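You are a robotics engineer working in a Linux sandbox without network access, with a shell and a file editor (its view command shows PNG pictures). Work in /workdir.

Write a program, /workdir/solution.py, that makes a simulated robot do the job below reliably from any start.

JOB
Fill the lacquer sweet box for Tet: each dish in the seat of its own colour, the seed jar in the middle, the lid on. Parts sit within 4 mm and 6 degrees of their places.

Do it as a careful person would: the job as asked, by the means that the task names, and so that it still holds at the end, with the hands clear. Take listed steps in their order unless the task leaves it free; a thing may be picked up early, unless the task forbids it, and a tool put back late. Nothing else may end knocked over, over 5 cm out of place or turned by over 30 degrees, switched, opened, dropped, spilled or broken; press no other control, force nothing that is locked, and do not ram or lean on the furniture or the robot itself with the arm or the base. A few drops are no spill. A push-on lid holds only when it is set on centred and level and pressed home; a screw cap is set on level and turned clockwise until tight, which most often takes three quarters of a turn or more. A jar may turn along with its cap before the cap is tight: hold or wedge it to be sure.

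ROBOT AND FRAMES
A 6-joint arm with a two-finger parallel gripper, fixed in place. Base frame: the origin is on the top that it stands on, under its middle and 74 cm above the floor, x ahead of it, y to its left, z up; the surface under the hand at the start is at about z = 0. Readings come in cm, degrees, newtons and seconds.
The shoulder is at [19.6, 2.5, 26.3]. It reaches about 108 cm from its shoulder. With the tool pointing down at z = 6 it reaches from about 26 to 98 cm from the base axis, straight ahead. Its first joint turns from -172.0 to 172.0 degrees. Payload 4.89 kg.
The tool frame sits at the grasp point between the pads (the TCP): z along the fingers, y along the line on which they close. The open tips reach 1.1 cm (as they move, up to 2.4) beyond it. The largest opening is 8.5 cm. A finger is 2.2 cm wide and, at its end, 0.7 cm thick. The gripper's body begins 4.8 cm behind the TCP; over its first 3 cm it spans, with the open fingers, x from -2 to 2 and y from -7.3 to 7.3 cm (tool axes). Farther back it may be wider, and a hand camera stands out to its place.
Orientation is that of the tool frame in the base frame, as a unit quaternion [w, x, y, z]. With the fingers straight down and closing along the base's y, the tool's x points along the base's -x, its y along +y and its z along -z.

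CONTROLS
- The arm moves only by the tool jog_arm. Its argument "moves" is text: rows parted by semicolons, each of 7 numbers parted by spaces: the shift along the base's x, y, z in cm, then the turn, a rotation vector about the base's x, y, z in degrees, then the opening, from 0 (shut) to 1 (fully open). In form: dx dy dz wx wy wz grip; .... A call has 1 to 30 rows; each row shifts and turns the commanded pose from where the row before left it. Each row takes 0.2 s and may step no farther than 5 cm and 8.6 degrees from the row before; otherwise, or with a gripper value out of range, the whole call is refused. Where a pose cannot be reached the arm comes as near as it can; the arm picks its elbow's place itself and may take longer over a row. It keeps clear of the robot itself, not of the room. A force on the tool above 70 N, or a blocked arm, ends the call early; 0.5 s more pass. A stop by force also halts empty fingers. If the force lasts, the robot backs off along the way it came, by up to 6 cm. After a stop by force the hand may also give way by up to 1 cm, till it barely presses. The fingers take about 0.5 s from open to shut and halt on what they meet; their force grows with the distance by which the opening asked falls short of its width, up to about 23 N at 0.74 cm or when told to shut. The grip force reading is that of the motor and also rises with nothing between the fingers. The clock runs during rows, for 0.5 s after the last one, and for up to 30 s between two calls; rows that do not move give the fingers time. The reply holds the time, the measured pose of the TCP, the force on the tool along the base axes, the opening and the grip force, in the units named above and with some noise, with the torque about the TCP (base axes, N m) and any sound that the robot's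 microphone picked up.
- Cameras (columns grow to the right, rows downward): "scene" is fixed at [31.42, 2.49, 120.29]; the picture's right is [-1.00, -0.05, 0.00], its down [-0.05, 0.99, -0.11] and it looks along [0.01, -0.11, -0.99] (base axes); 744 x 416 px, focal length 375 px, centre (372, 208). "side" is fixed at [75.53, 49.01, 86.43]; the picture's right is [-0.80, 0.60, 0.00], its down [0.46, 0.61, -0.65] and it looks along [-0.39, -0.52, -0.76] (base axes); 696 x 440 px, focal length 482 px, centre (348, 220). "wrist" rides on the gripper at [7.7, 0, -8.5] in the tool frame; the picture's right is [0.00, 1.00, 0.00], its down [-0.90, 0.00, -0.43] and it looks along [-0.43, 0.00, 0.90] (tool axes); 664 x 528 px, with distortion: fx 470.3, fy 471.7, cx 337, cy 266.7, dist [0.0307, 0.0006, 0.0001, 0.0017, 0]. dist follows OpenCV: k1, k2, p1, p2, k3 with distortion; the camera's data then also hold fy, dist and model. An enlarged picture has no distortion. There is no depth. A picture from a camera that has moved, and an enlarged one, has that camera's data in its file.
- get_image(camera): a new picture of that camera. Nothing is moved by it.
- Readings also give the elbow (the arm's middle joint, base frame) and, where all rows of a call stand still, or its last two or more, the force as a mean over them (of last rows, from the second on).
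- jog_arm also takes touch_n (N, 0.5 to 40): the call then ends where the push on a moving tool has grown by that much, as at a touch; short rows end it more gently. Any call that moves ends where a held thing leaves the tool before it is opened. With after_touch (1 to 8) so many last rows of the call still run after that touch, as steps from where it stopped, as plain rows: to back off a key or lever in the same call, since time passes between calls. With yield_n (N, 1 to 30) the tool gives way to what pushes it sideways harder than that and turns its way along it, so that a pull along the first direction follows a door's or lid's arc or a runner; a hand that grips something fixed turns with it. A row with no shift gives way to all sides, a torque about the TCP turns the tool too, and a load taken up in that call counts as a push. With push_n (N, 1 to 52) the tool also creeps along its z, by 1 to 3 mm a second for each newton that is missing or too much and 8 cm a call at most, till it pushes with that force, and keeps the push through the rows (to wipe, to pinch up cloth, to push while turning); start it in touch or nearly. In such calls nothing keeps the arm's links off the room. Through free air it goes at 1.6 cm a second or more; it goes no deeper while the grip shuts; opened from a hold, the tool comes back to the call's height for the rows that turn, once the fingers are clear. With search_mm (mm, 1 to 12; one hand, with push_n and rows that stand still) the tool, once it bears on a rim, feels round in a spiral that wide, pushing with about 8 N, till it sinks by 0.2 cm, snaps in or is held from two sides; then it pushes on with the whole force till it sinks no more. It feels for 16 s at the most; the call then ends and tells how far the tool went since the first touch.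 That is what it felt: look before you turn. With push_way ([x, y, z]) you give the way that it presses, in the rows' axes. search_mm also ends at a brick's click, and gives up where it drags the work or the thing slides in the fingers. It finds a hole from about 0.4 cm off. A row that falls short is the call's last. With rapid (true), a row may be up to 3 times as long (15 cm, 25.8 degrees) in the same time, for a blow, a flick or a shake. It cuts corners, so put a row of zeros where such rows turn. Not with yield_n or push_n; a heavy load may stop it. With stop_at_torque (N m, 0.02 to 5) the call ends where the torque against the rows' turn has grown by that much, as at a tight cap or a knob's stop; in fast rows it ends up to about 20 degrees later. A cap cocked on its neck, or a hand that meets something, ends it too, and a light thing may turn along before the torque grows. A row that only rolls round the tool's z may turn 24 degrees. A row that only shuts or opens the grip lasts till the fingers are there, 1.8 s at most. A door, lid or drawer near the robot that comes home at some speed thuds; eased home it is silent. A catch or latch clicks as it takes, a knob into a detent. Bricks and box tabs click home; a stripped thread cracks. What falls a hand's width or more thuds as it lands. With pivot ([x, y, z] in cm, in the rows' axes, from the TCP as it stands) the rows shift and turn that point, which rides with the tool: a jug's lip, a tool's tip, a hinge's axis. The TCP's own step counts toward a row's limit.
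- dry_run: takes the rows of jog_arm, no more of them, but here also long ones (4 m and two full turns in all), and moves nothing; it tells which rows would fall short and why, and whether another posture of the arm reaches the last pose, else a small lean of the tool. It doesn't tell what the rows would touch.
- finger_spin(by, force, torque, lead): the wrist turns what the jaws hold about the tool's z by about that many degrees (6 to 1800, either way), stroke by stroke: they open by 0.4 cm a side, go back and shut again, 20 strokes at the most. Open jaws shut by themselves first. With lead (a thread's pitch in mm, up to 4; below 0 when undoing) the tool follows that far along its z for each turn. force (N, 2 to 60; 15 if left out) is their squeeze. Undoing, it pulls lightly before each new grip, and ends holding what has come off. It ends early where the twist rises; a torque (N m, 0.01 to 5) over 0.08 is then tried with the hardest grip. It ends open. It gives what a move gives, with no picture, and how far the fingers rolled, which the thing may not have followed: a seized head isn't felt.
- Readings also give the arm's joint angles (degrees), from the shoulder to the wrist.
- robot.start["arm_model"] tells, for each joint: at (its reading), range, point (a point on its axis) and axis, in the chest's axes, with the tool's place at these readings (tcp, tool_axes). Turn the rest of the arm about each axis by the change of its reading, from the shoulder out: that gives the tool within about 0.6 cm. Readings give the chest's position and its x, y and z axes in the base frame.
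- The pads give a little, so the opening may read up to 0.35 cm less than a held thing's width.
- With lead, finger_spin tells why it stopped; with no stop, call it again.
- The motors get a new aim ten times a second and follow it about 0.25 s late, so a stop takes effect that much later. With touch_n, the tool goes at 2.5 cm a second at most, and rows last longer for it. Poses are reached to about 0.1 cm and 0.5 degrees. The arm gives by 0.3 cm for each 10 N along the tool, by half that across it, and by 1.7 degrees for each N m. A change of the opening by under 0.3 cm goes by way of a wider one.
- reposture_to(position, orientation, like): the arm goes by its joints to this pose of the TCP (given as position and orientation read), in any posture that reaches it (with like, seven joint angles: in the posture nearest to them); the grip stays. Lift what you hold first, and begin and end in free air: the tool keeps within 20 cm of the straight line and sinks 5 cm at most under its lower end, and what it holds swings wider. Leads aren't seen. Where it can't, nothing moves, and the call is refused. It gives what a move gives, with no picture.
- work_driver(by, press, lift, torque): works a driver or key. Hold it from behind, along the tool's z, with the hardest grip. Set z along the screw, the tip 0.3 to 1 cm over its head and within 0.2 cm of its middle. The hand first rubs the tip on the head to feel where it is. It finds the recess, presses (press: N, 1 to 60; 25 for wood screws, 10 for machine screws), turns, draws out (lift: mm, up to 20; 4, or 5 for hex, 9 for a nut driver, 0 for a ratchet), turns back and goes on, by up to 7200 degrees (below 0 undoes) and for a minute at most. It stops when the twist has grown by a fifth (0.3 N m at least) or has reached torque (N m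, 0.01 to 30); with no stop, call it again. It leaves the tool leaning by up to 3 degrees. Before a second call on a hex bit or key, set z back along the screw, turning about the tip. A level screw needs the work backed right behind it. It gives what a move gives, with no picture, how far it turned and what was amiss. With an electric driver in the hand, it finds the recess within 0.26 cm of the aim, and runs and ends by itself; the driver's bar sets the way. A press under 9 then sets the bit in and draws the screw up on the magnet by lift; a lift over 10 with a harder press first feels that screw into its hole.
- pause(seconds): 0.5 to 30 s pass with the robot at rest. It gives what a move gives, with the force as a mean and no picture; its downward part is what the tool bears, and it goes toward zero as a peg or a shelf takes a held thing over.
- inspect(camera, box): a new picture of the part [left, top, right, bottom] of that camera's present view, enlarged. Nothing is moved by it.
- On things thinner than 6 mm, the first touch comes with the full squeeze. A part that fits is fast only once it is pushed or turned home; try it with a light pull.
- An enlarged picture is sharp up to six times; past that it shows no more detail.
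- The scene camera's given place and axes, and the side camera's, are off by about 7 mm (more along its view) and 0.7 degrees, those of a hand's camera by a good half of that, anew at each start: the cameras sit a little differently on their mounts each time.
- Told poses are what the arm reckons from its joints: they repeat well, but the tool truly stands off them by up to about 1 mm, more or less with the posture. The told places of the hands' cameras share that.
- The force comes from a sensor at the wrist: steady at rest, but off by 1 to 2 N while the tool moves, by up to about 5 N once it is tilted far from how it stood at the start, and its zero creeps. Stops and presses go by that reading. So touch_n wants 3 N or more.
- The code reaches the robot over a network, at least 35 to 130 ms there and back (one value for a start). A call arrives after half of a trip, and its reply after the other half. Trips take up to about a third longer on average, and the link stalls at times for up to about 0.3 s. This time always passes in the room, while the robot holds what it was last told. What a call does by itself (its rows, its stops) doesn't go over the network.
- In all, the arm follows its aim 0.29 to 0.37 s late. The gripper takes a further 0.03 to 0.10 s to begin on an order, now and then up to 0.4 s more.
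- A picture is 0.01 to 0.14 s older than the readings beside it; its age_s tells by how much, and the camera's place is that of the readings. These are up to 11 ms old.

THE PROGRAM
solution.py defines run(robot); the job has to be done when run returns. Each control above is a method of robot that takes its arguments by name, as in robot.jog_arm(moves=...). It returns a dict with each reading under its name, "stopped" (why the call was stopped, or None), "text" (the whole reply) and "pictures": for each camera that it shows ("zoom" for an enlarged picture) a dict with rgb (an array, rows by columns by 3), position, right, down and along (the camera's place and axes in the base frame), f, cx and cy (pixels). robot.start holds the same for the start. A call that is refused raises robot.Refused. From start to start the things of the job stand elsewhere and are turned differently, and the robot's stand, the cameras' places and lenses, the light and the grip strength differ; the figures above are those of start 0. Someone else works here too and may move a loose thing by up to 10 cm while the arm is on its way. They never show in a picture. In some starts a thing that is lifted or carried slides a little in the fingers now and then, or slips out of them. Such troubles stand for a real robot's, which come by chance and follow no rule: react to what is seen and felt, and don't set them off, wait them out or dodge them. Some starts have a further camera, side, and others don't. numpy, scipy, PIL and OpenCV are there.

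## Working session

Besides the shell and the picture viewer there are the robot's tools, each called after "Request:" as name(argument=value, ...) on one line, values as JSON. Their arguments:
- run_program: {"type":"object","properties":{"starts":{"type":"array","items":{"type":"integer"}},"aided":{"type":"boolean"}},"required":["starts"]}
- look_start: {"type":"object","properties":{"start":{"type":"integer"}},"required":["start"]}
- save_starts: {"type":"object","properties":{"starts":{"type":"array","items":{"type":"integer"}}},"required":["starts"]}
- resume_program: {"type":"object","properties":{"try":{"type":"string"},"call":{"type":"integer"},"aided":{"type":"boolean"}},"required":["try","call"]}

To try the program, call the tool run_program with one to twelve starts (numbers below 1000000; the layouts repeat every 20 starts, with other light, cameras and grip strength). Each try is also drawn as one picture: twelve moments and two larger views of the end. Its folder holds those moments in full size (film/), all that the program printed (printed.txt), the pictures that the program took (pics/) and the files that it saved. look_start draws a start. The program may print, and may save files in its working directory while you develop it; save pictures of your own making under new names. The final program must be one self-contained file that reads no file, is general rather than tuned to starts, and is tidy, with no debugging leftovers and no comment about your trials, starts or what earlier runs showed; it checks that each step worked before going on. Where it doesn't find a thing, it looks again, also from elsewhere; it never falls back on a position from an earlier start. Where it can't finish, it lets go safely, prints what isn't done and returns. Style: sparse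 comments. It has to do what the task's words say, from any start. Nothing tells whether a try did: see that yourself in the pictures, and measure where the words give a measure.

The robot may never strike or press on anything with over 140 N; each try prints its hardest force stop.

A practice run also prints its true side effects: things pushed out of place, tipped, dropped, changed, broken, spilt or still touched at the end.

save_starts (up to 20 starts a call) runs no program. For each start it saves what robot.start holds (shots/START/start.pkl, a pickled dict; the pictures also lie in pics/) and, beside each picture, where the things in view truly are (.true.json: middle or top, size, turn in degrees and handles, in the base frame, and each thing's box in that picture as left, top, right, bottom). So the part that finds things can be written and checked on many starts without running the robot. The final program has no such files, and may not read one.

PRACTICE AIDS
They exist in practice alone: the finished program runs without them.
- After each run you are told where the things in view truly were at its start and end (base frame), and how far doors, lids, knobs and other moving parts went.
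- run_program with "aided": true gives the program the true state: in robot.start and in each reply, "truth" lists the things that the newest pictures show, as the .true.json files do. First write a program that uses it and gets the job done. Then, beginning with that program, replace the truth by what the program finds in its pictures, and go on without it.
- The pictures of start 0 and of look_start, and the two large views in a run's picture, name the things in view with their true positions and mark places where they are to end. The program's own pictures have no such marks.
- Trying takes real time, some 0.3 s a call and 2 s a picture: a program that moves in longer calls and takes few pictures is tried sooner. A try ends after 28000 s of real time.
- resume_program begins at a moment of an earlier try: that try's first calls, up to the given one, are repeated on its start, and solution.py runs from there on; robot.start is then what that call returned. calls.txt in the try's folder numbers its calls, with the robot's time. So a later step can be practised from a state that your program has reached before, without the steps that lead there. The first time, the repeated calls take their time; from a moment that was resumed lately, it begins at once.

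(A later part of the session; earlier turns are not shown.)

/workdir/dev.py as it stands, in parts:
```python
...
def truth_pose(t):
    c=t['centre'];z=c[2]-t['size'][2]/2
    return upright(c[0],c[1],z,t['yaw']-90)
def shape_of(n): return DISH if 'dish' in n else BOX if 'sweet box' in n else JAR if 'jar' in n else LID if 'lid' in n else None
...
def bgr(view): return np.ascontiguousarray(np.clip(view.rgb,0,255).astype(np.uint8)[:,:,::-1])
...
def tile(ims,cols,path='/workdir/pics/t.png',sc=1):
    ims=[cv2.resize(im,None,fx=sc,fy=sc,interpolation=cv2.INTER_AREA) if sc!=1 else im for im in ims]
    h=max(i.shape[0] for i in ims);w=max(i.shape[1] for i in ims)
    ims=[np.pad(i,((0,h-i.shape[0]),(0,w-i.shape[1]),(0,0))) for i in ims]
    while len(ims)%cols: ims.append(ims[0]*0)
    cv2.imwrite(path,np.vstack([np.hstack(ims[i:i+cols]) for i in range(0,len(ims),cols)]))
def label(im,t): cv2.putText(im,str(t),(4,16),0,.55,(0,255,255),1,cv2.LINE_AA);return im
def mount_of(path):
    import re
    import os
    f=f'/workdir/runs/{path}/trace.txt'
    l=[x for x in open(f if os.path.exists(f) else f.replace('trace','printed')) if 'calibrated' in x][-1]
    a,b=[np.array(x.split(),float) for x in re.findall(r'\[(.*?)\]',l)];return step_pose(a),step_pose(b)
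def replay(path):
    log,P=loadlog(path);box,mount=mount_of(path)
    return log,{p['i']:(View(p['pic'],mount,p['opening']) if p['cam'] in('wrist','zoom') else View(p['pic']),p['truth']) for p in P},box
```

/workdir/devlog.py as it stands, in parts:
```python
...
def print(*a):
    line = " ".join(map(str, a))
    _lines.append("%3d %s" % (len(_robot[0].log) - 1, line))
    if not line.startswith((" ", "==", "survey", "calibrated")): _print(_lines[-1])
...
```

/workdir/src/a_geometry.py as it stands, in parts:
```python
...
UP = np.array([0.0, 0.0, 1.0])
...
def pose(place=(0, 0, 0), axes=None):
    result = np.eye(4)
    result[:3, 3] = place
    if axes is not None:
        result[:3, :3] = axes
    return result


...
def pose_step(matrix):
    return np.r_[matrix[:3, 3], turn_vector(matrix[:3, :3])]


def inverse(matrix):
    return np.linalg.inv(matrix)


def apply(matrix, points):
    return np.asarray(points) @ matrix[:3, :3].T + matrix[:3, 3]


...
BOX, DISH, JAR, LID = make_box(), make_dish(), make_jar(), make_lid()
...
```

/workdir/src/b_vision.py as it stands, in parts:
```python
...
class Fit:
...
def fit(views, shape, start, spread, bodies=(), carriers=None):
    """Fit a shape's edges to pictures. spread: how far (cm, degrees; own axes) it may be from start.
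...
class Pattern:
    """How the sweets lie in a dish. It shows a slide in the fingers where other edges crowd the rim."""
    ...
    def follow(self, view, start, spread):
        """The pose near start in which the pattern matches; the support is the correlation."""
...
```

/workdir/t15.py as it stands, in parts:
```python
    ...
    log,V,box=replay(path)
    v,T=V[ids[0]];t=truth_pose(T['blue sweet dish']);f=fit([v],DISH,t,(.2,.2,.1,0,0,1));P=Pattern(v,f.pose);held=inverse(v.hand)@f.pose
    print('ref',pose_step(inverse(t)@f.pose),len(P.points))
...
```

```bash
cd /workdir && python3 - <<'P'
import pickle,numpy as np
for s,rng in ((1,range(48,122)),(8,range(110,155)),(7,range(48,90))):
    log=pickle.load(open(f'runs/014_start{s}/log.pkl','rb'))
    print('start',s)
    for i in rng:
        n,kw,r=log[i]
        for t in r.get('truth',[]):
            if 'blue' in t['name']: print(i,n,{k:v for k,v in t.items() if k not in('name','box','size','boxes')})
P
```

```text
start 1
48 get_image {'centre': [51.5, -49.1, 1.8], 'yaw': 168.0, 'tilt': 0, 'foot_top_z': [0.0, 3.6]}
49 jog_arm {'centre': [51.5, -49.1, 1.8], 'yaw': 168.0, 'tilt': 0, 'foot_top_z': [0.0, 3.6]}
50 get_image {'centre': [51.5, -49.1, 1.8], 'yaw': 168.0, 'tilt': 0, 'foot_top_z': [0.0, 3.6]}
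51 jog_arm {'centre': [51.5, -49.1, 1.8], 'yaw': 168.0, 'tilt': 0, 'foot_top_z': [0.0, 3.6]}
52 jog_arm {'centre': [51.5, -49.2, 1.8], 'yaw': 168.0, 'tilt': 0, 'foot_top_z': [0.0, 3.6]}
53 get_image {'centre': [51.5, -49.2, 1.8], 'yaw': 168.0, 'tilt': 0, 'foot_top_z': [0.0, 3.6]}
54 jog_arm {'centre': [51.5, -49.2, 8.6], 'yaw': 168.0, 'tilt': 0, 'foot_top_z': [6.8, 10.4]}
55 jog_arm {'centre': [26.6, -7.8, 8.6], 'yaw': -90.0, 'tilt': 0, 'foot_top_z': [6.8, 10.5]}
56 get_image {'centre': [26.6, -7.8, 8.6], 'yaw': -90.0, 'tilt': 0, 'foot_top_z': [6.8, 10.5]}
57 jog_arm {'centre': [26.7, -7.7, 8.2], 'yaw': -90.0, 'tilt': 8, 'foot_top_z': [5.7, 10.7]}
58 jog_arm {'centre': [26.7, -7.8, 5.4], 'yaw': -90.0, 'tilt': 8, 'foot_top_z': [2.9, 7.9]}
59 get_image {'centre': [26.7, -7.8, 5.4], 'yaw': -90.0, 'tilt': 8, 'foot_top_z': [2.9, 7.9]}
60 jog_arm {'centre': [26.6, -7.7, 5.4], 'yaw': -90.0, 'tilt': 9, 'foot_top_z': [2.9, 8.0]}
61 jog_arm {'centre': [26.7, -7.7, 4.0], 'yaw': -90.0, 'tilt': 9, 'foot_top_z': [1.5, 6.6]}
62 jog_arm {'centre': [26.7, -7.7, 5.4], 'yaw': -90.0, 'tilt': 9, 'foot_top_z': [2.9, 8.0]}
63 get_image {'centre': [26.7, -7.7, 5.4], 'yaw': -90.0, 'tilt': 9, 'foot_top_z': [2.9, 8.0]}
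64 jog_arm {'centre': [26.7, -7.9, 5.4], 'yaw': -91.0, 'tilt': 8, 'foot_top_z': [2.9, 7.9]}
65 jog_arm {'centre': [26.7, -7.9, 4.0], 'yaw': -91.0, 'tilt': 8, 'foot_top_z': [1.5, 6.5]}
66 jog_arm {'centre': [26.7, -7.9, 5.4], 'yaw': -91.0, 'tilt': 8, 'foot_top_z': [2.9, 7.9]}
67 get_image {'centre': [26.7, -7.9, 5.4], 'yaw': -91.0, 'tilt': 8, 'foot_top_z': [2.9, 7.9]}
68 jog_arm {'centre': [26.7, -7.6, 5.4], 'yaw': -90.0, 'tilt': 9, 'foot_top_z': [2.9, 7.9]}
69 jog_arm {'centre': [26.7, -7.6, 4.0], 'yaw': -90.0, 'tilt': 9, 'foot_top_z': [1.5, 6.6]}
70 jog_arm {'centre': [26.7, -7.6, 5.4], 'yaw': -90.0, 'tilt': 9, 'foot_top_z': [2.9, 8.0]}
71 get_image {'centre': [26.7, -7.6, 5.4], 'yaw': -90.0, 'tilt': 9, 'foot_top_z': [2.9, 8.0]}
72 jog_arm {'centre': [26.6, -7.7, 5.4], 'yaw': -90.0, 'tilt': 9, 'foot_top_z': [2.9, 7.9]}
73 jog_arm {'centre': [26.6, -7.7, 4.8], 'yaw': -90.0, 'tilt': 9, 'foot_top_z': [2.3, 7.3]}
74 jog_arm {'centre': [26.5, -7.7, 5.4], 'yaw': -90.0, 'tilt': 9, 'foot_top_z': [2.9, 7.9]}
75 get_image {'centre': [26.5, -7.7, 5.4], 'yaw': -90.0, 'tilt': 9, 'foot_top_z': [2.9, 7.9]}
76 jog_arm {'centre': [26.7, -8.1, 5.4], 'yaw': -90.0, 'tilt': 9, 'foot_top_z': [2.9, 7.9]}
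77 jog_arm {'centre': [26.7, -8.1, 4.0], 'yaw': -90.0, 'tilt': 9, 'foot_top_z': [1.5, 6.5]}
78 jog_arm {'centre': [26.7, -8.0, 5.4], 'yaw': -90.0, 'tilt': 9, 'foot_top_z': [2.9, 7.9]}
79 get_image {'centre': [26.7, -8.0, 5.4], 'yaw': -90.0, 'tilt': 9, 'foot_top_z': [2.9, 7.9]}
80 jog_arm {'centre': [26.7, -7.4, 5.4], 'yaw': -90.0, 'tilt': 9, 'foot_top_z': [2.9, 7.9]}
81 jog_arm {'centre': [26.7, -7.4, 4.0], 'yaw': -90.0, 'tilt': 9, 'foot_top_z': [1.5, 6.5]}
82 jog_arm {'centre': [26.7, -7.4, 5.4], 'yaw': -90.0, 'tilt': 9, 'foot_top_z': [2.9, 7.9]}
83 get_image {'centre': [26.7, -7.4, 5.4], 'yaw': -90.0, 'tilt': 9, 'foot_top_z': [2.9, 7.9]}
84 jog_arm {'centre': [26.8, -7.8, 5.4], 'yaw': -90.0, 'tilt': 9, 'foot_top_z': [2.9, 7.9]}
85 jog_arm {'centre': [26.8, -7.8, 4.0], 'yaw': -90.0, 'tilt': 9, 'foot_top_z': [1.5, 6.5]}
86 jog_arm {'centre': [26.8, -7.8, 5.4], 'yaw': -90.0, 'tilt': 9, 'foot_top_z': [2.9, 8.0]}
87 get_image {'centre': [26.8, -7.8, 5.4], 'yaw': -90.0, 'tilt': 9, 'foot_top_z': [2.9, 8.0]}
88 jog_arm {'centre': [26.4, -7.8, 5.4], 'yaw': -91.0, 'tilt': 9, 'foot_top_z': [2.9, 7.9]}
89 jog_arm {'centre': [26.5, -7.8, 5.3], 'yaw': -91.0, 'tilt': 9, 'foot_top_z': [2.8, 7.8]}
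90 jog_arm {'centre': [26.5, -7.8, 5.4], 'yaw': -91.0, 'tilt': 9, 'foot_top_z': [2.8, 7.9]}
91 jog_arm {'centre': [26.4, -7.7, 8.3], 'yaw': -91.0, 'tilt': 8, 'foot_top_z': [5.8, 10.8]}
92 jog_arm {'centre': [51.8, -49.2, 8.4], 'yaw': 168.0, 'tilt': 8, 'foot_top_z': [5.9, 10.9]}
93 jog_arm {'centre': [51.8, -49.2, 3.2], 'yaw': 168.0, 'tilt': 8, 'foot_top_z': [0.7, 5.7]}
94 jog_arm {'centre': [51.8, -49.2, 2.4], 'yaw': 168.0, 'tilt': 8, 'foot_top_z': [-0.1, 4.9]}
95 jog_arm {'centre': [52.0, -49.2, 1.8], 'yaw': 169.0, 'tilt': 0, 'foot_top_z': [0.0, 3.6]}
96 jog_arm {'centre': [52.0, -49.2, 1.8], 'yaw': 169.0, 'tilt': 0, 'foot_top_z': [0.0, 3.6]}
97 jog_arm {'centre': [52.0, -49.2, 1.8], 'yaw': 169.0, 'tilt': 0, 'foot_top_z': [0.0, 3.6]}
98 jog_arm {'centre': [52.0, -49.2, 1.8], 'yaw': 169.0, 'tilt': 0, 'foot_top_z': [0.0, 3.6]}
99 get_image {'centre': [52.0, -49.2, 1.8], 'yaw': 169.0, 'tilt': 0, 'foot_top_z': [0.0, 3.6]}
100 jog_arm {'centre': [52.0, -49.2, 1.8], 'yaw': 169.0, 'tilt': 0, 'foot_top_z': [0.0, 3.6]}
101 get_image {'centre': [52.0, -49.2, 1.8], 'yaw': 169.0, 'tilt': 0, 'foot_top_z': [0.0, 3.6]}
102 dry_run {'centre': [52.0, -49.2, 1.8], 'yaw': 169.0, 'tilt': 0, 'foot_top_z': [0.0, 3.6]}
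103 jog_arm {'centre': [52.0, -49.2, 1.8], 'yaw': 169.0, 'tilt': 0, 'foot_top_z': [0.0, 3.6]}
104 jog_arm {'centre': [52.0, -49.2, 1.8], 'yaw': 169.0, 'tilt': 0, 'foot_top_z': [0.0, 3.6]}
105 get_image {'centre': [52.0, -49.2, 1.8], 'yaw': 169.0, 'tilt': 0, 'foot_top_z': [0.0, 3.6]}
106 jog_arm {'centre': [52.0, -49.2, 1.8], 'yaw': 169.0, 'tilt': 0, 'foot_top_z': [0.0, 3.6]}
107 get_image {'centre': [52.0, -49.2, 1.8], 'yaw': 169.0, 'tilt': 0, 'foot_top_z': [0.0, 3.6]}
108 jog_arm {'centre': [52.0, -49.2, 1.8], 'yaw': 169.0, 'tilt': 0, 'foot_top_z': [0.0, 3.6]}
109 jog_arm {'centre': [52.0, -49.2, 1.8], 'yaw': 169.0, 'tilt': 0, 'foot_top_z': [0.0, 3.6]}
110 get_image {'centre': [52.0, -49.2, 1.8], 'yaw': 169.0, 'tilt': 0, 'foot_top_z': [0.0, 3.6]}
111 jog_arm {'centre': [52.0, -49.2, 8.7], 'yaw': 169.0, 'tilt': 0, 'foot_top_z': [6.9, 10.5]}
112 jog_arm {'centre': [26.6, -7.9, 8.7], 'yaw': -90.0, 'tilt': 0, 'foot_top_z': [6.8, 10.5]}
113 get_image {'centre': [26.6, -7.9, 8.7], 'yaw': -90.0, 'tilt': 0, 'foot_top_z': [6.8, 10.5]}
114 jog_arm {'centre': [26.8, -8.0, 8.3], 'yaw': -90.0, 'tilt': 0, 'foot_top_z': [6.5, 10.1]}
115 jog_arm {'centre': [26.8, -8.0, 5.6], 'yaw': -90.0, 'tilt': 0, 'foot_top_z': [3.7, 7.4]}
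116 get_image {'centre': [26.8, -8.0, 5.5], 'yaw': -90.0, 'tilt': 0, 'foot_top_z': [3.7, 7.4]}
117 jog_arm {'centre': [26.8, -8.1, 5.5], 'yaw': -91.0, 'tilt': 0, 'foot_top_z': [3.7, 7.3]}
118 jog_arm {'centre': [26.8, -8.0, 3.4], 'yaw': -91.0, 'tilt': 0, 'foot_top_z': [1.6, 5.2]}
119 jog_arm {'centre': [26.8, -8.0, 3.4], 'yaw': -91.0, 'tilt': 0, 'foot_top_z': [1.6, 5.2]}
120 jog_arm {'centre': [26.8, -8.0, 3.4], 'yaw': -91.0, 'tilt': 0, 'foot_top_z': [1.6, 5.2]}
121 get_image {'centre': [26.8, -8.0, 3.4], 'yaw': -91.0, 'tilt': 0, 'foot_top_z': [1.6, 5.2]}
start 8
110 jog_arm {'centre': [50.4, -50.8, 1.8], 'yaw': -38.0, 'tilt': 0, 'foot_top_z': [0.0, 3.6]}
111 jog_arm {'centre': [50.4, -50.8, 1.8], 'yaw': -38.0, 'tilt': 0, 'foot_top_z': [0.0, 3.6]}
112 get_image {'centre': [50.4, -50.8, 1.8], 'yaw': -38.0, 'tilt': 0, 'foot_top_z': [0.0, 3.6]}
113 jog_arm {'centre': [50.4, -50.8, 1.8], 'yaw': -38.0, 'tilt': 0, 'foot_top_z': [0.0, 3.6]}
114 get_image {'centre': [50.4, -50.8, 1.8], 'yaw': -38.0, 'tilt': 0, 'foot_top_z': [0.0, 3.6]}
115 jog_arm {'centre': [50.4, -50.8, 1.8], 'yaw': -38.0, 'tilt': 0, 'foot_top_z': [0.0, 3.6]}
116 jog_arm {'centre': [50.4, -50.8, 1.8], 'yaw': -39.0, 'tilt': 0, 'foot_top_z': [0.0, 3.6]}
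117 get_image {'centre': [50.4, -50.8, 1.8], 'yaw': -39.0, 'tilt': 0, 'foot_top_z': [0.0, 3.6]}
118 jog_arm {'centre': [50.4, -50.8, 8.3], 'yaw': -39.0, 'tilt': 0, 'foot_top_z': [6.5, 10.1]}
119 jog_arm {'centre': [42.4, -13.7, 8.3], 'yaw': 10.0, 'tilt': 0, 'foot_top_z': [6.5, 10.2]}
120 get_image {'centre': [42.4, -13.7, 8.3], 'yaw': 10.0, 'tilt': 0, 'foot_top_z': [6.5, 10.2]}
121 jog_arm {'centre': [42.2, -13.7, 8.4], 'yaw': 10.0, 'tilt': 0, 'foot_top_z': [6.6, 10.2]}
122 jog_arm {'centre': [42.2, -13.7, 5.6], 'yaw': 10.0, 'tilt': 0, 'foot_top_z': [3.8, 7.4]}
123 get_image {'centre': [42.2, -13.7, 5.6], 'yaw': 10.0, 'tilt': 0, 'foot_top_z': [3.8, 7.4]}
124 jog_arm {'centre': [42.4, -13.8, 5.6], 'yaw': 11.0, 'tilt': 0, 'foot_top_z': [3.8, 7.4]}
125 jog_arm {'centre': [42.5, -13.7, 4.1], 'yaw': 11.0, 'tilt': 0, 'foot_top_z': [2.3, 6.0]}
126 jog_arm {'centre': [42.4, -13.8, 5.7], 'yaw': 11.0, 'tilt': 0, 'foot_top_z': [3.8, 7.5]}
127 get_image {'centre': [42.4, -13.8, 5.7], 'yaw': 11.0, 'tilt': 0, 'foot_top_z': [3.8, 7.5]}
128 jog_arm {'centre': [42.7, -13.7, 5.6], 'yaw': 11.0, 'tilt': 0, 'foot_top_z': [3.8, 7.4]}
129 jog_arm {'centre': [42.6, -13.7, 4.2], 'yaw': 11.0, 'tilt': 0, 'foot_top_z': [2.4, 6.1]}
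130 jog_arm {'centre': [42.7, -13.7, 5.6], 'yaw': 11.0, 'tilt': 0, 'foot_top_z': [3.8, 7.5]}
131 get_image {'centre': [42.7, -13.7, 5.6], 'yaw': 11.0, 'tilt': 0, 'foot_top_z': [3.8, 7.5]}
132 jog_arm {'centre': [42.3, -13.9, 5.6], 'yaw': 10.0, 'tilt': 0, 'foot_top_z': [3.8, 7.4]}
133 jog_arm {'centre': [42.3, -13.8, 4.2], 'yaw': 10.0, 'tilt': 0, 'foot_top_z': [2.4, 6.1]}
134 jog_arm {'centre': [42.3, -13.8, 5.5], 'yaw': 11.0, 'tilt': 0, 'foot_top_z': [3.7, 7.4]}
135 get_image {'centre': [42.3, -13.8, 5.5], 'yaw': 11.0, 'tilt': 0, 'foot_top_z': [3.7, 7.4]}
136 jog_arm {'centre': [42.5, -13.9, 5.7], 'yaw': 10.0, 'tilt': 0, 'foot_top_z': [3.8, 7.5]}
137 jog_arm {'centre': [42.5, -13.9, 4.3], 'yaw': 10.0, 'tilt': 0, 'foot_top_z': [2.5, 6.1]}
138 jog_arm {'centre': [42.4, -13.9, 5.6], 'yaw': 10.0, 'tilt': 0, 'foot_top_z': [3.8, 7.4]}
139 get_image {'centre': [42.5, -13.9, 5.6], 'yaw': 10.0, 'tilt': 0, 'foot_top_z': [3.8, 7.4]}
140 jog_arm {'centre': [42.7, -13.7, 5.6], 'yaw': 10.0, 'tilt': 0, 'foot_top_z': [3.8, 7.4]}
141 jog_arm {'centre': [42.7, -13.7, 4.0], 'yaw': 10.0, 'tilt': 0, 'foot_top_z': [2.1, 5.8]}
142 jog_arm {'centre': [42.7, -13.7, 5.6], 'yaw': 10.0, 'tilt': 0, 'foot_top_z': [3.8, 7.4]}
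143 get_image {'centre': [42.7, -13.7, 5.6], 'yaw': 10.0, 'tilt': 0, 'foot_top_z': [3.8, 7.4]}
144 jog_arm {'centre': [42.0, -13.8, 5.6], 'yaw': 10.0, 'tilt': 0, 'foot_top_z': [3.8, 7.4]}
145 jog_arm {'centre': [42.1, -13.8, 4.0], 'yaw': 10.0, 'tilt': 0, 'foot_top_z': [2.1, 5.8]}
146 jog_arm {'centre': [42.0, -13.8, 5.6], 'yaw': 10.0, 'tilt': 0, 'foot_top_z': [3.8, 7.4]}
147 get_image {'centre': [42.0, -13.8, 5.6], 'yaw': 10.0, 'tilt': 0, 'foot_top_z': [3.8, 7.4]}
148 jog_arm {'centre': [42.4, -13.5, 5.6], 'yaw': 11.0, 'tilt': 0, 'foot_top_z': [3.8, 7.4]}
149 jog_arm {'centre': [42.4, -13.6, 3.7], 'yaw': 11.0, 'tilt': 0, 'foot_top_z': [1.9, 5.5]}
150 jog_arm {'centre': [42.4, -13.6, 3.4], 'yaw': 10.0, 'tilt': 0, 'foot_top_z': [1.6, 5.2]}
151 jog_arm {'centre': [42.4, -13.6, 3.4], 'yaw': 10.0, 'tilt': 0, 'foot_top_z': [1.6, 5.2]}
152 get_image {'centre': [42.4, -13.6, 3.4], 'yaw': 10.0, 'tilt': 0, 'foot_top_z': [1.6, 5.2]}
153 jog_arm {'centre': [42.4, -13.6, 3.4], 'yaw': 10.0, 'tilt': 0, 'foot_top_z': [1.6, 5.2]}
154 get_image {'centre': [42.4, -13.6, 3.4], 'yaw': 10.0, 'tilt': 0, 'foot_top_z': [1.6, 5.2]}
start 7
48 dry_run {'centre': [51.6, -40.0, 1.8], 'yaw': -22.0, 'tilt': 0, 'foot_top_z': [0.0, 3.6]}
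49 dry_run {'centre': [51.6, -40.0, 1.8], 'yaw': -22.0, 'tilt': 0, 'foot_top_z': [0.0, 3.6]}
50 jog_arm {'centre': [51.6, -40.0, 1.8], 'yaw': -22.0, 'tilt': 0, 'foot_top_z': [0.0, 3.6]}
51 jog_arm {'centre': [51.6, -40.0, 1.8], 'yaw': -22.0, 'tilt': 0, 'foot_top_z': [0.0, 3.6]}
52 get_image {'centre': [51.6, -40.0, 1.8], 'yaw': -22.0, 'tilt': 0, 'foot_top_z': [0.0, 3.6]}
53 jog_arm {'centre': [51.6, -40.0, 1.8], 'yaw': -22.0, 'tilt': 0, 'foot_top_z': [0.0, 3.6]}
54 get_image {'centre': [51.6, -40.0, 1.8], 'yaw': -22.0, 'tilt': 0, 'foot_top_z': [0.0, 3.6]}
55 jog_arm {'centre': [51.6, -40.0, 1.8], 'yaw': -22.0, 'tilt': 0, 'foot_top_z': [0.0, 3.6]}
56 jog_arm {'centre': [51.6, -39.9, 1.8], 'yaw': -22.0, 'tilt': 0, 'foot_top_z': [0.0, 3.6]}
57 get_image {'centre': [51.6, -39.9, 1.8], 'yaw': -22.0, 'tilt': 0, 'foot_top_z': [0.0, 3.6]}
58 jog_arm {'centre': [51.6, -39.9, 8.6], 'yaw': -22.0, 'tilt': 0, 'foot_top_z': [6.8, 10.4]}
59 jog_arm {'centre': [52.2, -15.3, 8.6], 'yaw': 90.0, 'tilt': 0, 'foot_top_z': [6.7, 10.4]}
60 jog_arm {'centre': [52.2, -15.3, 3.6], 'yaw': 90.0, 'tilt': 0, 'foot_top_z': [1.8, 5.4]}
61 jog_arm {'centre': [52.2, -15.2, 1.8], 'yaw': 90.0, 'tilt': 0, 'foot_top_z': [0.0, 3.7]}
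62 jog_arm {'centre': [52.2, -15.3, 1.8], 'yaw': 90.0, 'tilt': 0, 'foot_top_z': [0.0, 3.6]}
63 jog_arm {'centre': [52.2, -15.3, 1.8], 'yaw': 90.0, 'tilt': 0, 'foot_top_z': [0.0, 3.6]}
64 jog_arm {'centre': [52.2, -15.3, 1.8], 'yaw': 90.0, 'tilt': 0, 'foot_top_z': [0.0, 3.6]}
65 jog_arm {'centre': [52.2, -15.3, 1.8], 'yaw': 90.0, 'tilt': 0, 'foot_top_z': [0.0, 3.6]}
66 get_image {'centre': [52.2, -15.3, 1.8], 'yaw': 90.0, 'tilt': 0, 'foot_top_z': [0.0, 3.6]}
67 dry_run {'centre': [52.2, -15.3, 1.8], 'yaw': 90.0, 'tilt': 0, 'foot_top_z': [0.0, 3.6]}
68 jog_arm {'centre': [52.2, -15.3, 1.8], 'yaw': 90.0, 'tilt': 0, 'foot_top_z': [0.0, 3.6]}
69 jog_arm {'centre': [52.2, -15.3, 1.8], 'yaw': 90.0, 'tilt': 0, 'foot_top_z': [0.0, 3.6]}
70 get_image {'centre': [52.2, -15.3, 1.8], 'yaw': 90.0, 'tilt': 0, 'foot_top_z': [0.0, 3.6]}
71 jog_arm {'centre': [52.2, -15.3, 1.8], 'yaw': 90.0, 'tilt': 0, 'foot_top_z': [0.0, 3.6]}
72 get_image {'centre': [52.2, -15.3, 1.8], 'yaw': 90.0, 'tilt': 0, 'foot_top_z': [0.0, 3.6]}
73 jog_arm {'centre': [52.2, -15.3, 1.8], 'yaw': 90.0, 'tilt': 0, 'foot_top_z': [0.0, 3.6]}
74 jog_arm {'centre': [52.2, -15.3, 1.8], 'yaw': 90.0, 'tilt': 0, 'foot_top_z': [0.0, 3.6]}
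75 get_image {'centre': [52.2, -15.3, 1.8], 'yaw': 90.0, 'tilt': 0, 'foot_top_z': [0.0, 3.6]}
76 jog_arm {'centre': [52.1, -15.3, 8.6], 'yaw': 90.0, 'tilt': 0, 'foot_top_z': [6.8, 10.4]}
77 jog_arm {'centre': [37.8, -12.5, 8.5], 'yaw': -4.0, 'tilt': 0, 'foot_top_z': [6.7, 10.4]}
78 jog_arm {'centre': [26.1, -8.5, 8.5], 'yaw': -92.0, 'tilt': 0, 'foot_top_z': [6.7, 10.3]}
79 get_image {'centre': [26.1, -8.5, 8.5], 'yaw': -92.0, 'tilt': 0, 'foot_top_z': [6.7, 10.3]}
80 jog_arm {'centre': [26.2, -8.5, 8.4], 'yaw': -93.0, 'tilt': 0, 'foot_top_z': [6.5, 10.2]}
81 jog_arm {'centre': [26.1, -8.5, 5.5], 'yaw': -93.0, 'tilt': 0, 'foot_top_z': [3.7, 7.4]}
82 get_image {'centre': [26.1, -8.5, 5.5], 'yaw': -93.0, 'tilt': 0, 'foot_top_z': [3.7, 7.4]}
83 jog_arm {'centre': [26.1, -8.3, 6.1], 'yaw': -92.0, 'tilt': 11, 'foot_top_z': [3.4, 8.7]}
84 jog_arm {'centre': [26.1, -8.3, 4.2], 'yaw': -92.0, 'tilt': 11, 'foot_top_z': [1.5, 6.8]}
85 jog_arm {'centre': [26.2, -8.5, 3.4], 'yaw': -93.0, 'tilt': 0, 'foot_top_z': [1.6, 5.2]}
86 jog_arm {'centre': [26.2, -8.5, 3.4], 'yaw': -93.0, 'tilt': 0, 'foot_top_z': [1.6, 5.2]}
87 get_image {'centre': [26.2, -8.5, 3.4], 'yaw': -93.0, 'tilt': 0, 'foot_top_z': [1.6, 5.2]}
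88 jog_arm {'centre': [26.2, -8.5, 3.4], 'yaw': -93.0, 'tilt': 0, 'foot_top_z': [1.6, 5.2]}
89 get_image {'centre': [26.2, -8.5, 3.4], 'yaw': -93.0, 'tilt': 0, 'foot_top_z': [1.6, 5.2]}
```

```bash
cd /workdir && grep "^ *\(10[5-9]\|1[1-7][0-9]\) " runs/014_start8/trace.txt | cut -c1-150; head -1 runs/014_start8/trace.txt;  grep "^ *\(9[0-9]\|10[0-9]\) " runs/014_start11/trace.txt | cut -c1-150; ls runs
```

```text
106       box 0.34 0.26 [-0.02 -0.01  0.23]
108 == blue dish [-11.5 -11.9 -10.2   0.  -10.5  -9.4] ('blue', array([ 0.01, -0.33, -0.07, -0.71]))
109    move True (90, -18) cost 15 6.6
112       measure blue dish 0.96 1.00 [-0.1  -0.08 -0.04  0.   -0.    0.  ]
112       levels [0.04 0.84] ['0.80']
112       near ('blue', array([ 0.01, -0.19, -0.06, -0.75]))
114       still 0.96 1.00
117       closed 0.96 [-0.03 -0.02  0.    0.   -0.   -0.08] 0.007614429786120555
120       held 0.76 [ 0.01 -0.02  0.01  0.17  0.01  0.09] 5.33
120       box 0.56 0.13 [-0.05  0.09  0.04]
123       held 0.76 [ 0.01 -0.02  0.01  0.12 -0.06  0.  ] 5.33
123       box 0.34 0.08 [-0.02 -0.18  0.  ]
123       filled [True]
123       box elsewhere 0.38 0.07 [ 0.   -0.18  0.9 ]
125       down [-0.08 -0.02  0.73 -0.08 -0.05 -0.3 ] [ 0.   0.5 -0.9]
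127       held 0.75 [ 0.01 -0.03  0.02  0.13  0.03  0.09] 5.33
127       box 0.34 0.09 [-0.01  0.11  0.16]
127       filled [True]
127       box elsewhere 0.03 0.17 [  5.83 -10.45  19.39]
129       down [-0.07  0.04  0.77 -0.17  0.21 -0.37] [-0.1  1.6 -1. ]
131       held 0.75 [ 0.01 -0.01  0.    0.19  0.05  0.06] 5.33
131       box 0.34 0.09 [-0.    0.09  0.23]
131       filled [True]
131       box elsewhere 0.01 0.14 [ 8.11 -6.37  7.16]
133       down [-0.06 -0.06  0.81 -0.16  0.32 -0.36] [-0.7  0.6 -0.8]
135       held 0.75 [ 0.01 -0.04  0.02  0.03 -0.09 -0.02] 5.33
135       box 0.29 0.09 [0.   0.1  0.02]
135       filled [True]
135       box elsewhere 0.31 0.07 [ 0.08  0.08 -0.91]
137       down [ 0.01  0.05  0.9   0.05  0.07 -0.18] [-0.1 -0.1 -0.9]
139       held 0.76 [ 0.01 -0.01  0.01  0.16  0.01  0.1 ] 5.33
139       box 0.33 0.08 [0.01 0.01 0.16]
139       filled [True]
139       box elsewhere 0.02 0.15 [ 7.72 -6.28  8.17]
141       down [-0.    0.02  0.52  0.05  0.09  0.41] [-0.5  0.1 -1.2]
143       held 0.75 [ 0.01 -0.02  0.01  0.13  0.    0.01] 5.33
143       box 0.35 0.09 [-0.12  0.09 -0.06]
143       filled [True]
143       box elsewhere 0.27 0.07 [-0.14 -0.24  5.15]
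145       down [ 0.05  0.03  0.53  0.38 -0.09 -0.08] [ 1.7 -1.1 -0.4]
147       held 0.76 [ 0.01 -0.02  0.01  0.12  0.    0.05] 5.33
147       box 0.32 0.08 [-0.    0.02  0.26]
147       filled [True]
147       box elsewhere 0.50 0.07 [-0.06  0.07  0.89]
149       down [ 0.08  0.03  0.29  0.17 -0.01  0.09] [-0.2 -0.6 -0.7]
152       box 0.53 0.22 [-0.01 -0.13 -0.25]
154 == white dish [-4.  -3.9 -4.  -4.  -4.   0. ] ('whit', array([ 0.01, -0.27, -0.  ,  0.43]))
155    move True (-90, 0) cost 9 6.6
158       measure white dish 0.97 1.00 [ 0.04  0.01 -0.08 -0.    0.    0.04]
158       levels [0.02 0.82] ['0.97']
158       near ('whit', array([ 0.03, -0.24, -0.06,  0.47]))
160       still 0.97 1.00
163       closed 0.97 [ 0.06  0.05 -0.    0.    0.    0.02] -0.046773173384224334
166       held 0.93 [-0.02  0.01  0.02 -0.    0.03 -0.06] 5.28
166       box 0.48 0.10 [ 0.09  0.1  -0.73]
169       held 0.92 [-0.02  0.01  0.03  0.08  0.11 -0.04] 5.28
169       box 0.32 0.09 [0.07 0.07 0.04]
171       down [0.03 0.05 0.29 0.44 0.02 0.04] [-0.1 -0.2 -0.9]
174       box 0.27 0.21 [ 0.01  0.03 -0.14]
176 == pink dish [ -2.2 -22.6 -23.2 -22.7  -0.2 -22.1] ('pink', array([-0.11, -0.58, -0.31,  0.16]))
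177    move True (-90, 0) cost 2 6.6
 14 calibrated 5 [41.33 -7.77 -0.06  0.    0.   39.8 ] [ 0.14  0.05  0.72 -0.33 -0.21  0.02] 0.48
 91       measure blue dish 0.81 1.00 [ 0.26  0.01 -0.02  0.    0.    0.21]
 91       levels [-0.73  0.07] ['0.66']
 91       near ('blue', array([ 0.12,  0.21, -0.06, -0.45]))
 93       still 0.83 1.00
 96       closed 0.59 [ 0.06  0.04 -0.    0.    0.    0.18] -0.02335528582298607
 99       held 0.71 [-0.03  0.01  0.03  0.35  0.22 -0.1 ] 5.33
 99       box 0.12 0.14 [-0.14  0.06  0.  ]
 99       box elsewhere 0.12 0.18 [ 0.76  0.6  -1.36]
102       held 0.72 [-0.02  0.03  0.05  0.4   0.24 -0.1 ] 5.27
102       box 0.22 0.31 [-0.09  0.01 -0.27]
105       held 0.71 [-0.02  0.01  0.03  0.39  0.18 -0.11] 5.27
105       box 0.18 0.12 [-0.02  0.07  0.02]
105       box elsewhere 0.13 0.15 [ 0.21  0.93 -6.91]
107       down [ 0.02  0.03  0.3   0.22  0.36 -0.  ] [-0.1  0.1 -1. ]
002_start0
003_start0
004_start19
005_start0
006_start0
007_start0
008_start1
008_start14
008_start15
008_start17
008_start24
008_start5
008_start7
008_start9
009_start15
010_start0
010_start10
010_start13
010_start16
010_start18
010_start21
010_start3
010_start4
010_start8
010_start9
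011_start0
011_start10
011_start2
012_start0
012_start10
012_start2
012_start3
012_start4
012_start9
013_start0
013_start10
013_start14
013_start4
013_start5
013_start9
014_start1
014_start11
014_start14
014_start6
014_start7
014_start8
```

```bash
cd /workdir && cat > t30.py <<'P'
from dev import *
import re
# true slide of held dishes relative to the hand, all aided runs
for path in sorted(glob.glob('runs/01[0-9]*')):
    try: log=pickle.load(open(path+'/log.pkl','rb'))
    except Exception: continue
    cur=None
    for i,(n,kw,r) in enumerate(log):
        if 'position' not in r or 'truth' not in r: continue
        w,x,y,z=r['orientation'];H=pose(r['position'],Rotation.from_quat([x,y,z,w]).as_matrix())
        if n!='jog_arm': continue
        op=r['opening']
        if not (5.0<op<5.6 or 2.5<op<3): cur=None;continue
        ts=[t for t in r['truth'] if shape_of(t['name']) in(DISH,JAR,LID)]
        if not ts: continue
        t=min(ts,key=lambda t:np.linalg.norm(np.array(t['centre'])-H[:3,3]))
        if np.linalg.norm(np.array(t['centre'])-H[:3,3])>6: continue
        c=apply(inverse(H),np.array(t['centre']))
        if cur is None: cur=(c,H[:3,:3].T@UP,t.get('tilt',0),np.zeros(3),0);continue
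        exp=np.degrees(np.arccos(np.clip((H[:3,:3]@cur[1])[2],-1,1)))
        d=H[:3,:3]@(c-cur[0]);dt=t.get('tilt',0)-exp
        if np.linalg.norm(d-cur[3])>0.25 and H[2,3]>6 or abs(dt-cur[4])>2:
            print(path[5:],i,t['name'][:6],'shift',d,'tilt',t.get('tilt'),'exp %.1f'%exp,'z %.1f'%t['centre'][2]);cur=(*cur[:3],d,dt)
P
python3 t30.py
```

```text
012_start2 100 blue s shift [-0.07 -0.06 -0.97] tilt 0 exp 0.3 z 7.5
012_start4 92 green  shift [-0.09 -0.02 -0.45] tilt 2 exp 0.2 z 7.9
012_start4 94 green  shift [-0.02  0.05 -0.4 ] tilt 1 exp 1.9 z 8.5
013_start14 54 green  shift [-0.13  0.05 -1.17] tilt 3 exp 0.2 z 7.5
013_start14 56 green  shift [-0.07 -0.02 -1.1 ] tilt 1 exp 1.7 z 8.7
013_start4 59 blue s shift [-0.04  0.02 -0.54] tilt 2 exp 0.2 z 7.8
013_start4 236 seed j shift [ 0.02 -0.05 -0.56] tilt 0 exp 0.3 z 13.4
013_start5 124 blue s shift [-0.    0.01 -0.06] tilt 10 exp 0.0 z 9.0
013_start5 125 blue s shift [-0.01  0.03  0.01] tilt 1 exp 9.5 z 9.0
014_start1 91 blue s shift [-0.01 -0.04 -0.29] tilt 8 exp 9.0 z 8.3
014_start1 145 green  shift [-0.02  0.02 -0.33] tilt 1 exp 0.2 z 8.3
014_start1 147 green  shift [-0.05 -0.03 -0.39] tilt 0 exp 1.3 z 8.7
014_start14 56 green  shift [-0.02 -0.07 -0.43] tilt 2 exp 0.3 z 8.2
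014_start14 58 green  shift [-0.05 -0.07 -0.34] tilt 0 exp 1.4 z 8.7
014_start7 165 white  shift [-0.01 -0.04  0.05] tilt 10 exp 0.1 z 9.3
014_start7 166 white  shift [-0.03  0.   -0.03] tilt 1 exp 10.5 z 9.2
014_start7 187 red sw shift [ 0.03 -0.06 -0.01] tilt 7 exp 0.0 z 8.9
014_start7 188 red sw shift [ 0.01 -0.02  0.01] tilt 1 exp 7.5 z 8.9
```

```bash
cd /workdir && grep -h "held" runs/013_start5/trace.txt | awk '$1>118 && $1<130' ; grep -h held runs/014_start7/trace.txt | awk '$1>160 && $1<195'; python3 - <<'P'
from dev import *
ims=[]
for p,cs in (('014_start1',(53,56)),('014_start7',(75,79))):
    log,V,box=replay(p)
    for c in cs:
        v,T=V[c];im=bgr(v);ims.append(label(im,f'{p} {c}'))
tile(ims,2)
P
```

```text
126       held 0.71 [ 0.03 -0.02  0.02 -0.12  0.18  0.12] 5.33
129       held 0.70 [ 0.03 -0.03  0.04 -0.23  0.14  0.22] 5.33
167       held 0.94 [ 0.    0.   -0.01  0.11  0.11  0.05] 5.32
170       held 0.94 [ 0.   -0.   -0.01  0.02  0.13  0.08] 5.32
189       held 0.73 [ 0.03 -0.03 -0.01  0.37 -0.03  0.39] 5.32
192       held 0.73 [ 0.03 -0.03 -0.01  0.4   0.1   0.33] 5.32
```

View /workdir/pics/t.png

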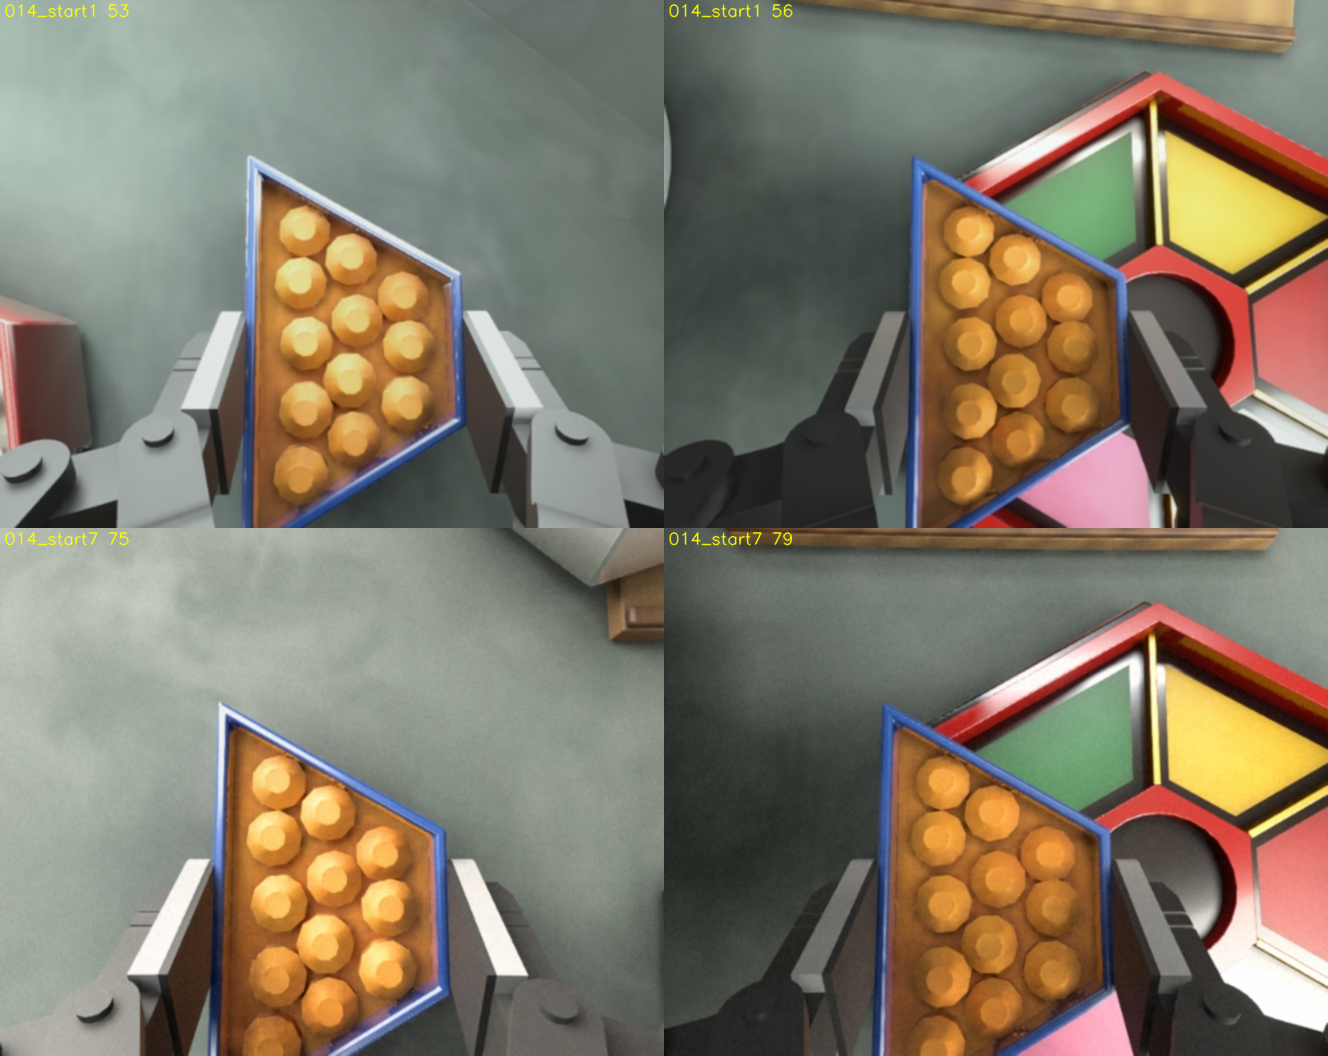

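```bash
cd /workdir && cat > t31.py <<'P'
from dev import *
import re,multiprocessing as mp
def job(path):
    out=[]
    try: log,V,box=replay(path)
    except Exception as e: return out
    lines=[l.split() for l in open(f'runs/{path}/trace.txt')];who=None
    for w in lines:
        if len(w)<2: continue
        c=int(w[0]) if w[0].isdigit() else None
        if w[1]=='==': who=w[2];pat=None
        if who in('jar','lid',None) or c not in V: continue
        v,T=V[c];t=T.get(who+' sweet dish')
        if t is None: continue
        if w[1]=='closed' and t.get('tilt',0)<2:
            f=fit([v],DISH,truth_pose(t),(.3,.3,.05,0,0,1.5));base=f.support
            held=inverse(v.hand)@f.pose;pat=Pattern(v,f.pose);c0=apply(inverse(v.hand),np.array(t['centre']))
        if w[1]=='held' and pat:
            g=v.hand@held;true=(v.hand[:3,:3]@(apply(inverse(v.hand),np.array(t['centre']))-c0))[2]
            pads=pose(2.85*UP);res=[]
            for sw in (4,1.5,0.6):
                found=Fit(g)
                for drop in (0,.5,1):
                    if found.support<.75:
                        found=max(found,pat.follow(v,g@pose(-drop*UP),(.1,.07,.5,sw,.3,.3)),key=lambda o:o.support)
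                s=pose_step(inverse(g@pads)@found.pose@pads);res.append((found.support,s[1],s[2],s[3]))
            e0=fit([v],DISH,g,(.03,.03,.03,0,0,0));e1=fit([v],DISH,found.pose,(.03,.03,.03,0,0,0))
            out.append((path,c,who,true,t.get('tilt',0),res,base,e0.support,e1.support))
    return out
paths=[p[5:] for p in sorted(glob.glob('runs/01[2-4]*'))]
R=sum(mp.Pool(4).map(job,paths),[]);pickle.dump(R,open('/tmp/t31.pkl','wb'))
print(len(R))
for r in R:
    if abs(r[3])>.25 or any(abs(x[2])>.2 or abs(x[3])>3 for x in r[5]): print(r[0],r[1],r[2][:3],'true %.2f'%r[3],r[4],*[np.array(x) for x in r[5]],'edge %.2f %.2f %.2f'%r[6:])
P
nproc; time python3 t31.py
```

```text
2
250
012_start2 101 blu true -0.98 0 [ 0.79 -0.   -1.04  0.57] [ 0.79 -0.03 -1.07  0.26] [ 0.79 -0.01 -1.05  0.39] edge 0.90 0.06 0.88
012_start4 93 gre true -0.46 2 [ 0.74  0.   -0.53  1.72] [ 0.74 -0.01 -0.52  1.67] [ 0.75 -0.05 -0.49  1.32] edge 0.90 0.10 0.78
012_start4 96 gre true -0.50 1 [ 0.75 -0.   -0.53  1.6 ] [ 0.75 -0.01 -0.52  1.57] [ 0.75 -0.02 -0.51  1.38] edge 0.90 0.04 0.80
013_start14 55 gre true -1.12 3 [ 0.77 -0.24 -1.06  2.5 ] [ 0.77 -0.24 -1.05  2.49] [ 0.78 -0.28 -1.03  2.03] edge 0.78 0.10 0.45
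013_start14 58 gre true -1.09 1 [ 0.77 -0.24 -1.06  2.52] [ 0.77 -0.26 -1.04  2.38] [ 0.78 -0.25 -1.05  1.98] edge 0.78 0.10 0.77
013_start14 62 gre true -1.11 2 [ 0.77 -0.23 -1.06  2.45] [ 0.77 -0.24 -1.06  2.45] [ 0.78 -0.27 -1.03  2.05] edge 0.78 0.14 0.77
013_start14 66 gre true -1.05 1 [ 0.77 -0.24 -1.06  2.58] [ 0.77 -0.24 -1.05  2.58] [ 0.77 -0.3  -1.01  1.91] edge 0.78 0.11 0.77
014_start1 146 gre true -0.32 1 [ 0.91 -0.05 -0.36  1.5 ] [ 0.91 -0.06 -0.35  1.44] [ 0.91 -0.06 -0.35  1.39] edge 0.84 0.01 0.67
014_start1 149 gre true -0.37 0 [ 0.91 -0.04 -0.37  1.56] [ 0.91 -0.06 -0.35  1.43] [ 0.91 -0.07 -0.35  1.31] edge 0.84 0.08 0.71
014_start14 57 gre true -0.36 2 [ 0.83 -0.15 -0.35  1.26] [ 0.83 -0.15 -0.36  1.28] [ 0.83 -0.14 -0.36  1.27] edge 0.80 0.02 0.53
014_start14 60 gre true -0.33 0 [ 0.84 -0.14 -0.36  1.26] [ 0.84 -0.14 -0.36  1.26] [ 0.84 -0.15 -0.36  1.17] edge 0.80 0.03 0.67
014_start7 79 blu true -0.05 0 [ 0.36  0.15 -0.22 -2.  ] [ 0.36  0.14 -0.23 -1.12] [ 0.36  0.15 -0.22 -0.39] edge 0.78 0.89 0.72
014_start7 82 blu true -0.02 0 [ 0.37  0.13 -0.31  0.23] [ 0.37  0.13 -0.3   0.16] [ 0.37  0.13 -0.28 -0.03] edge 0.78 0.94 0.77
real	2m34.508s
user	5m0.705s
sys	0m5.367s
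```

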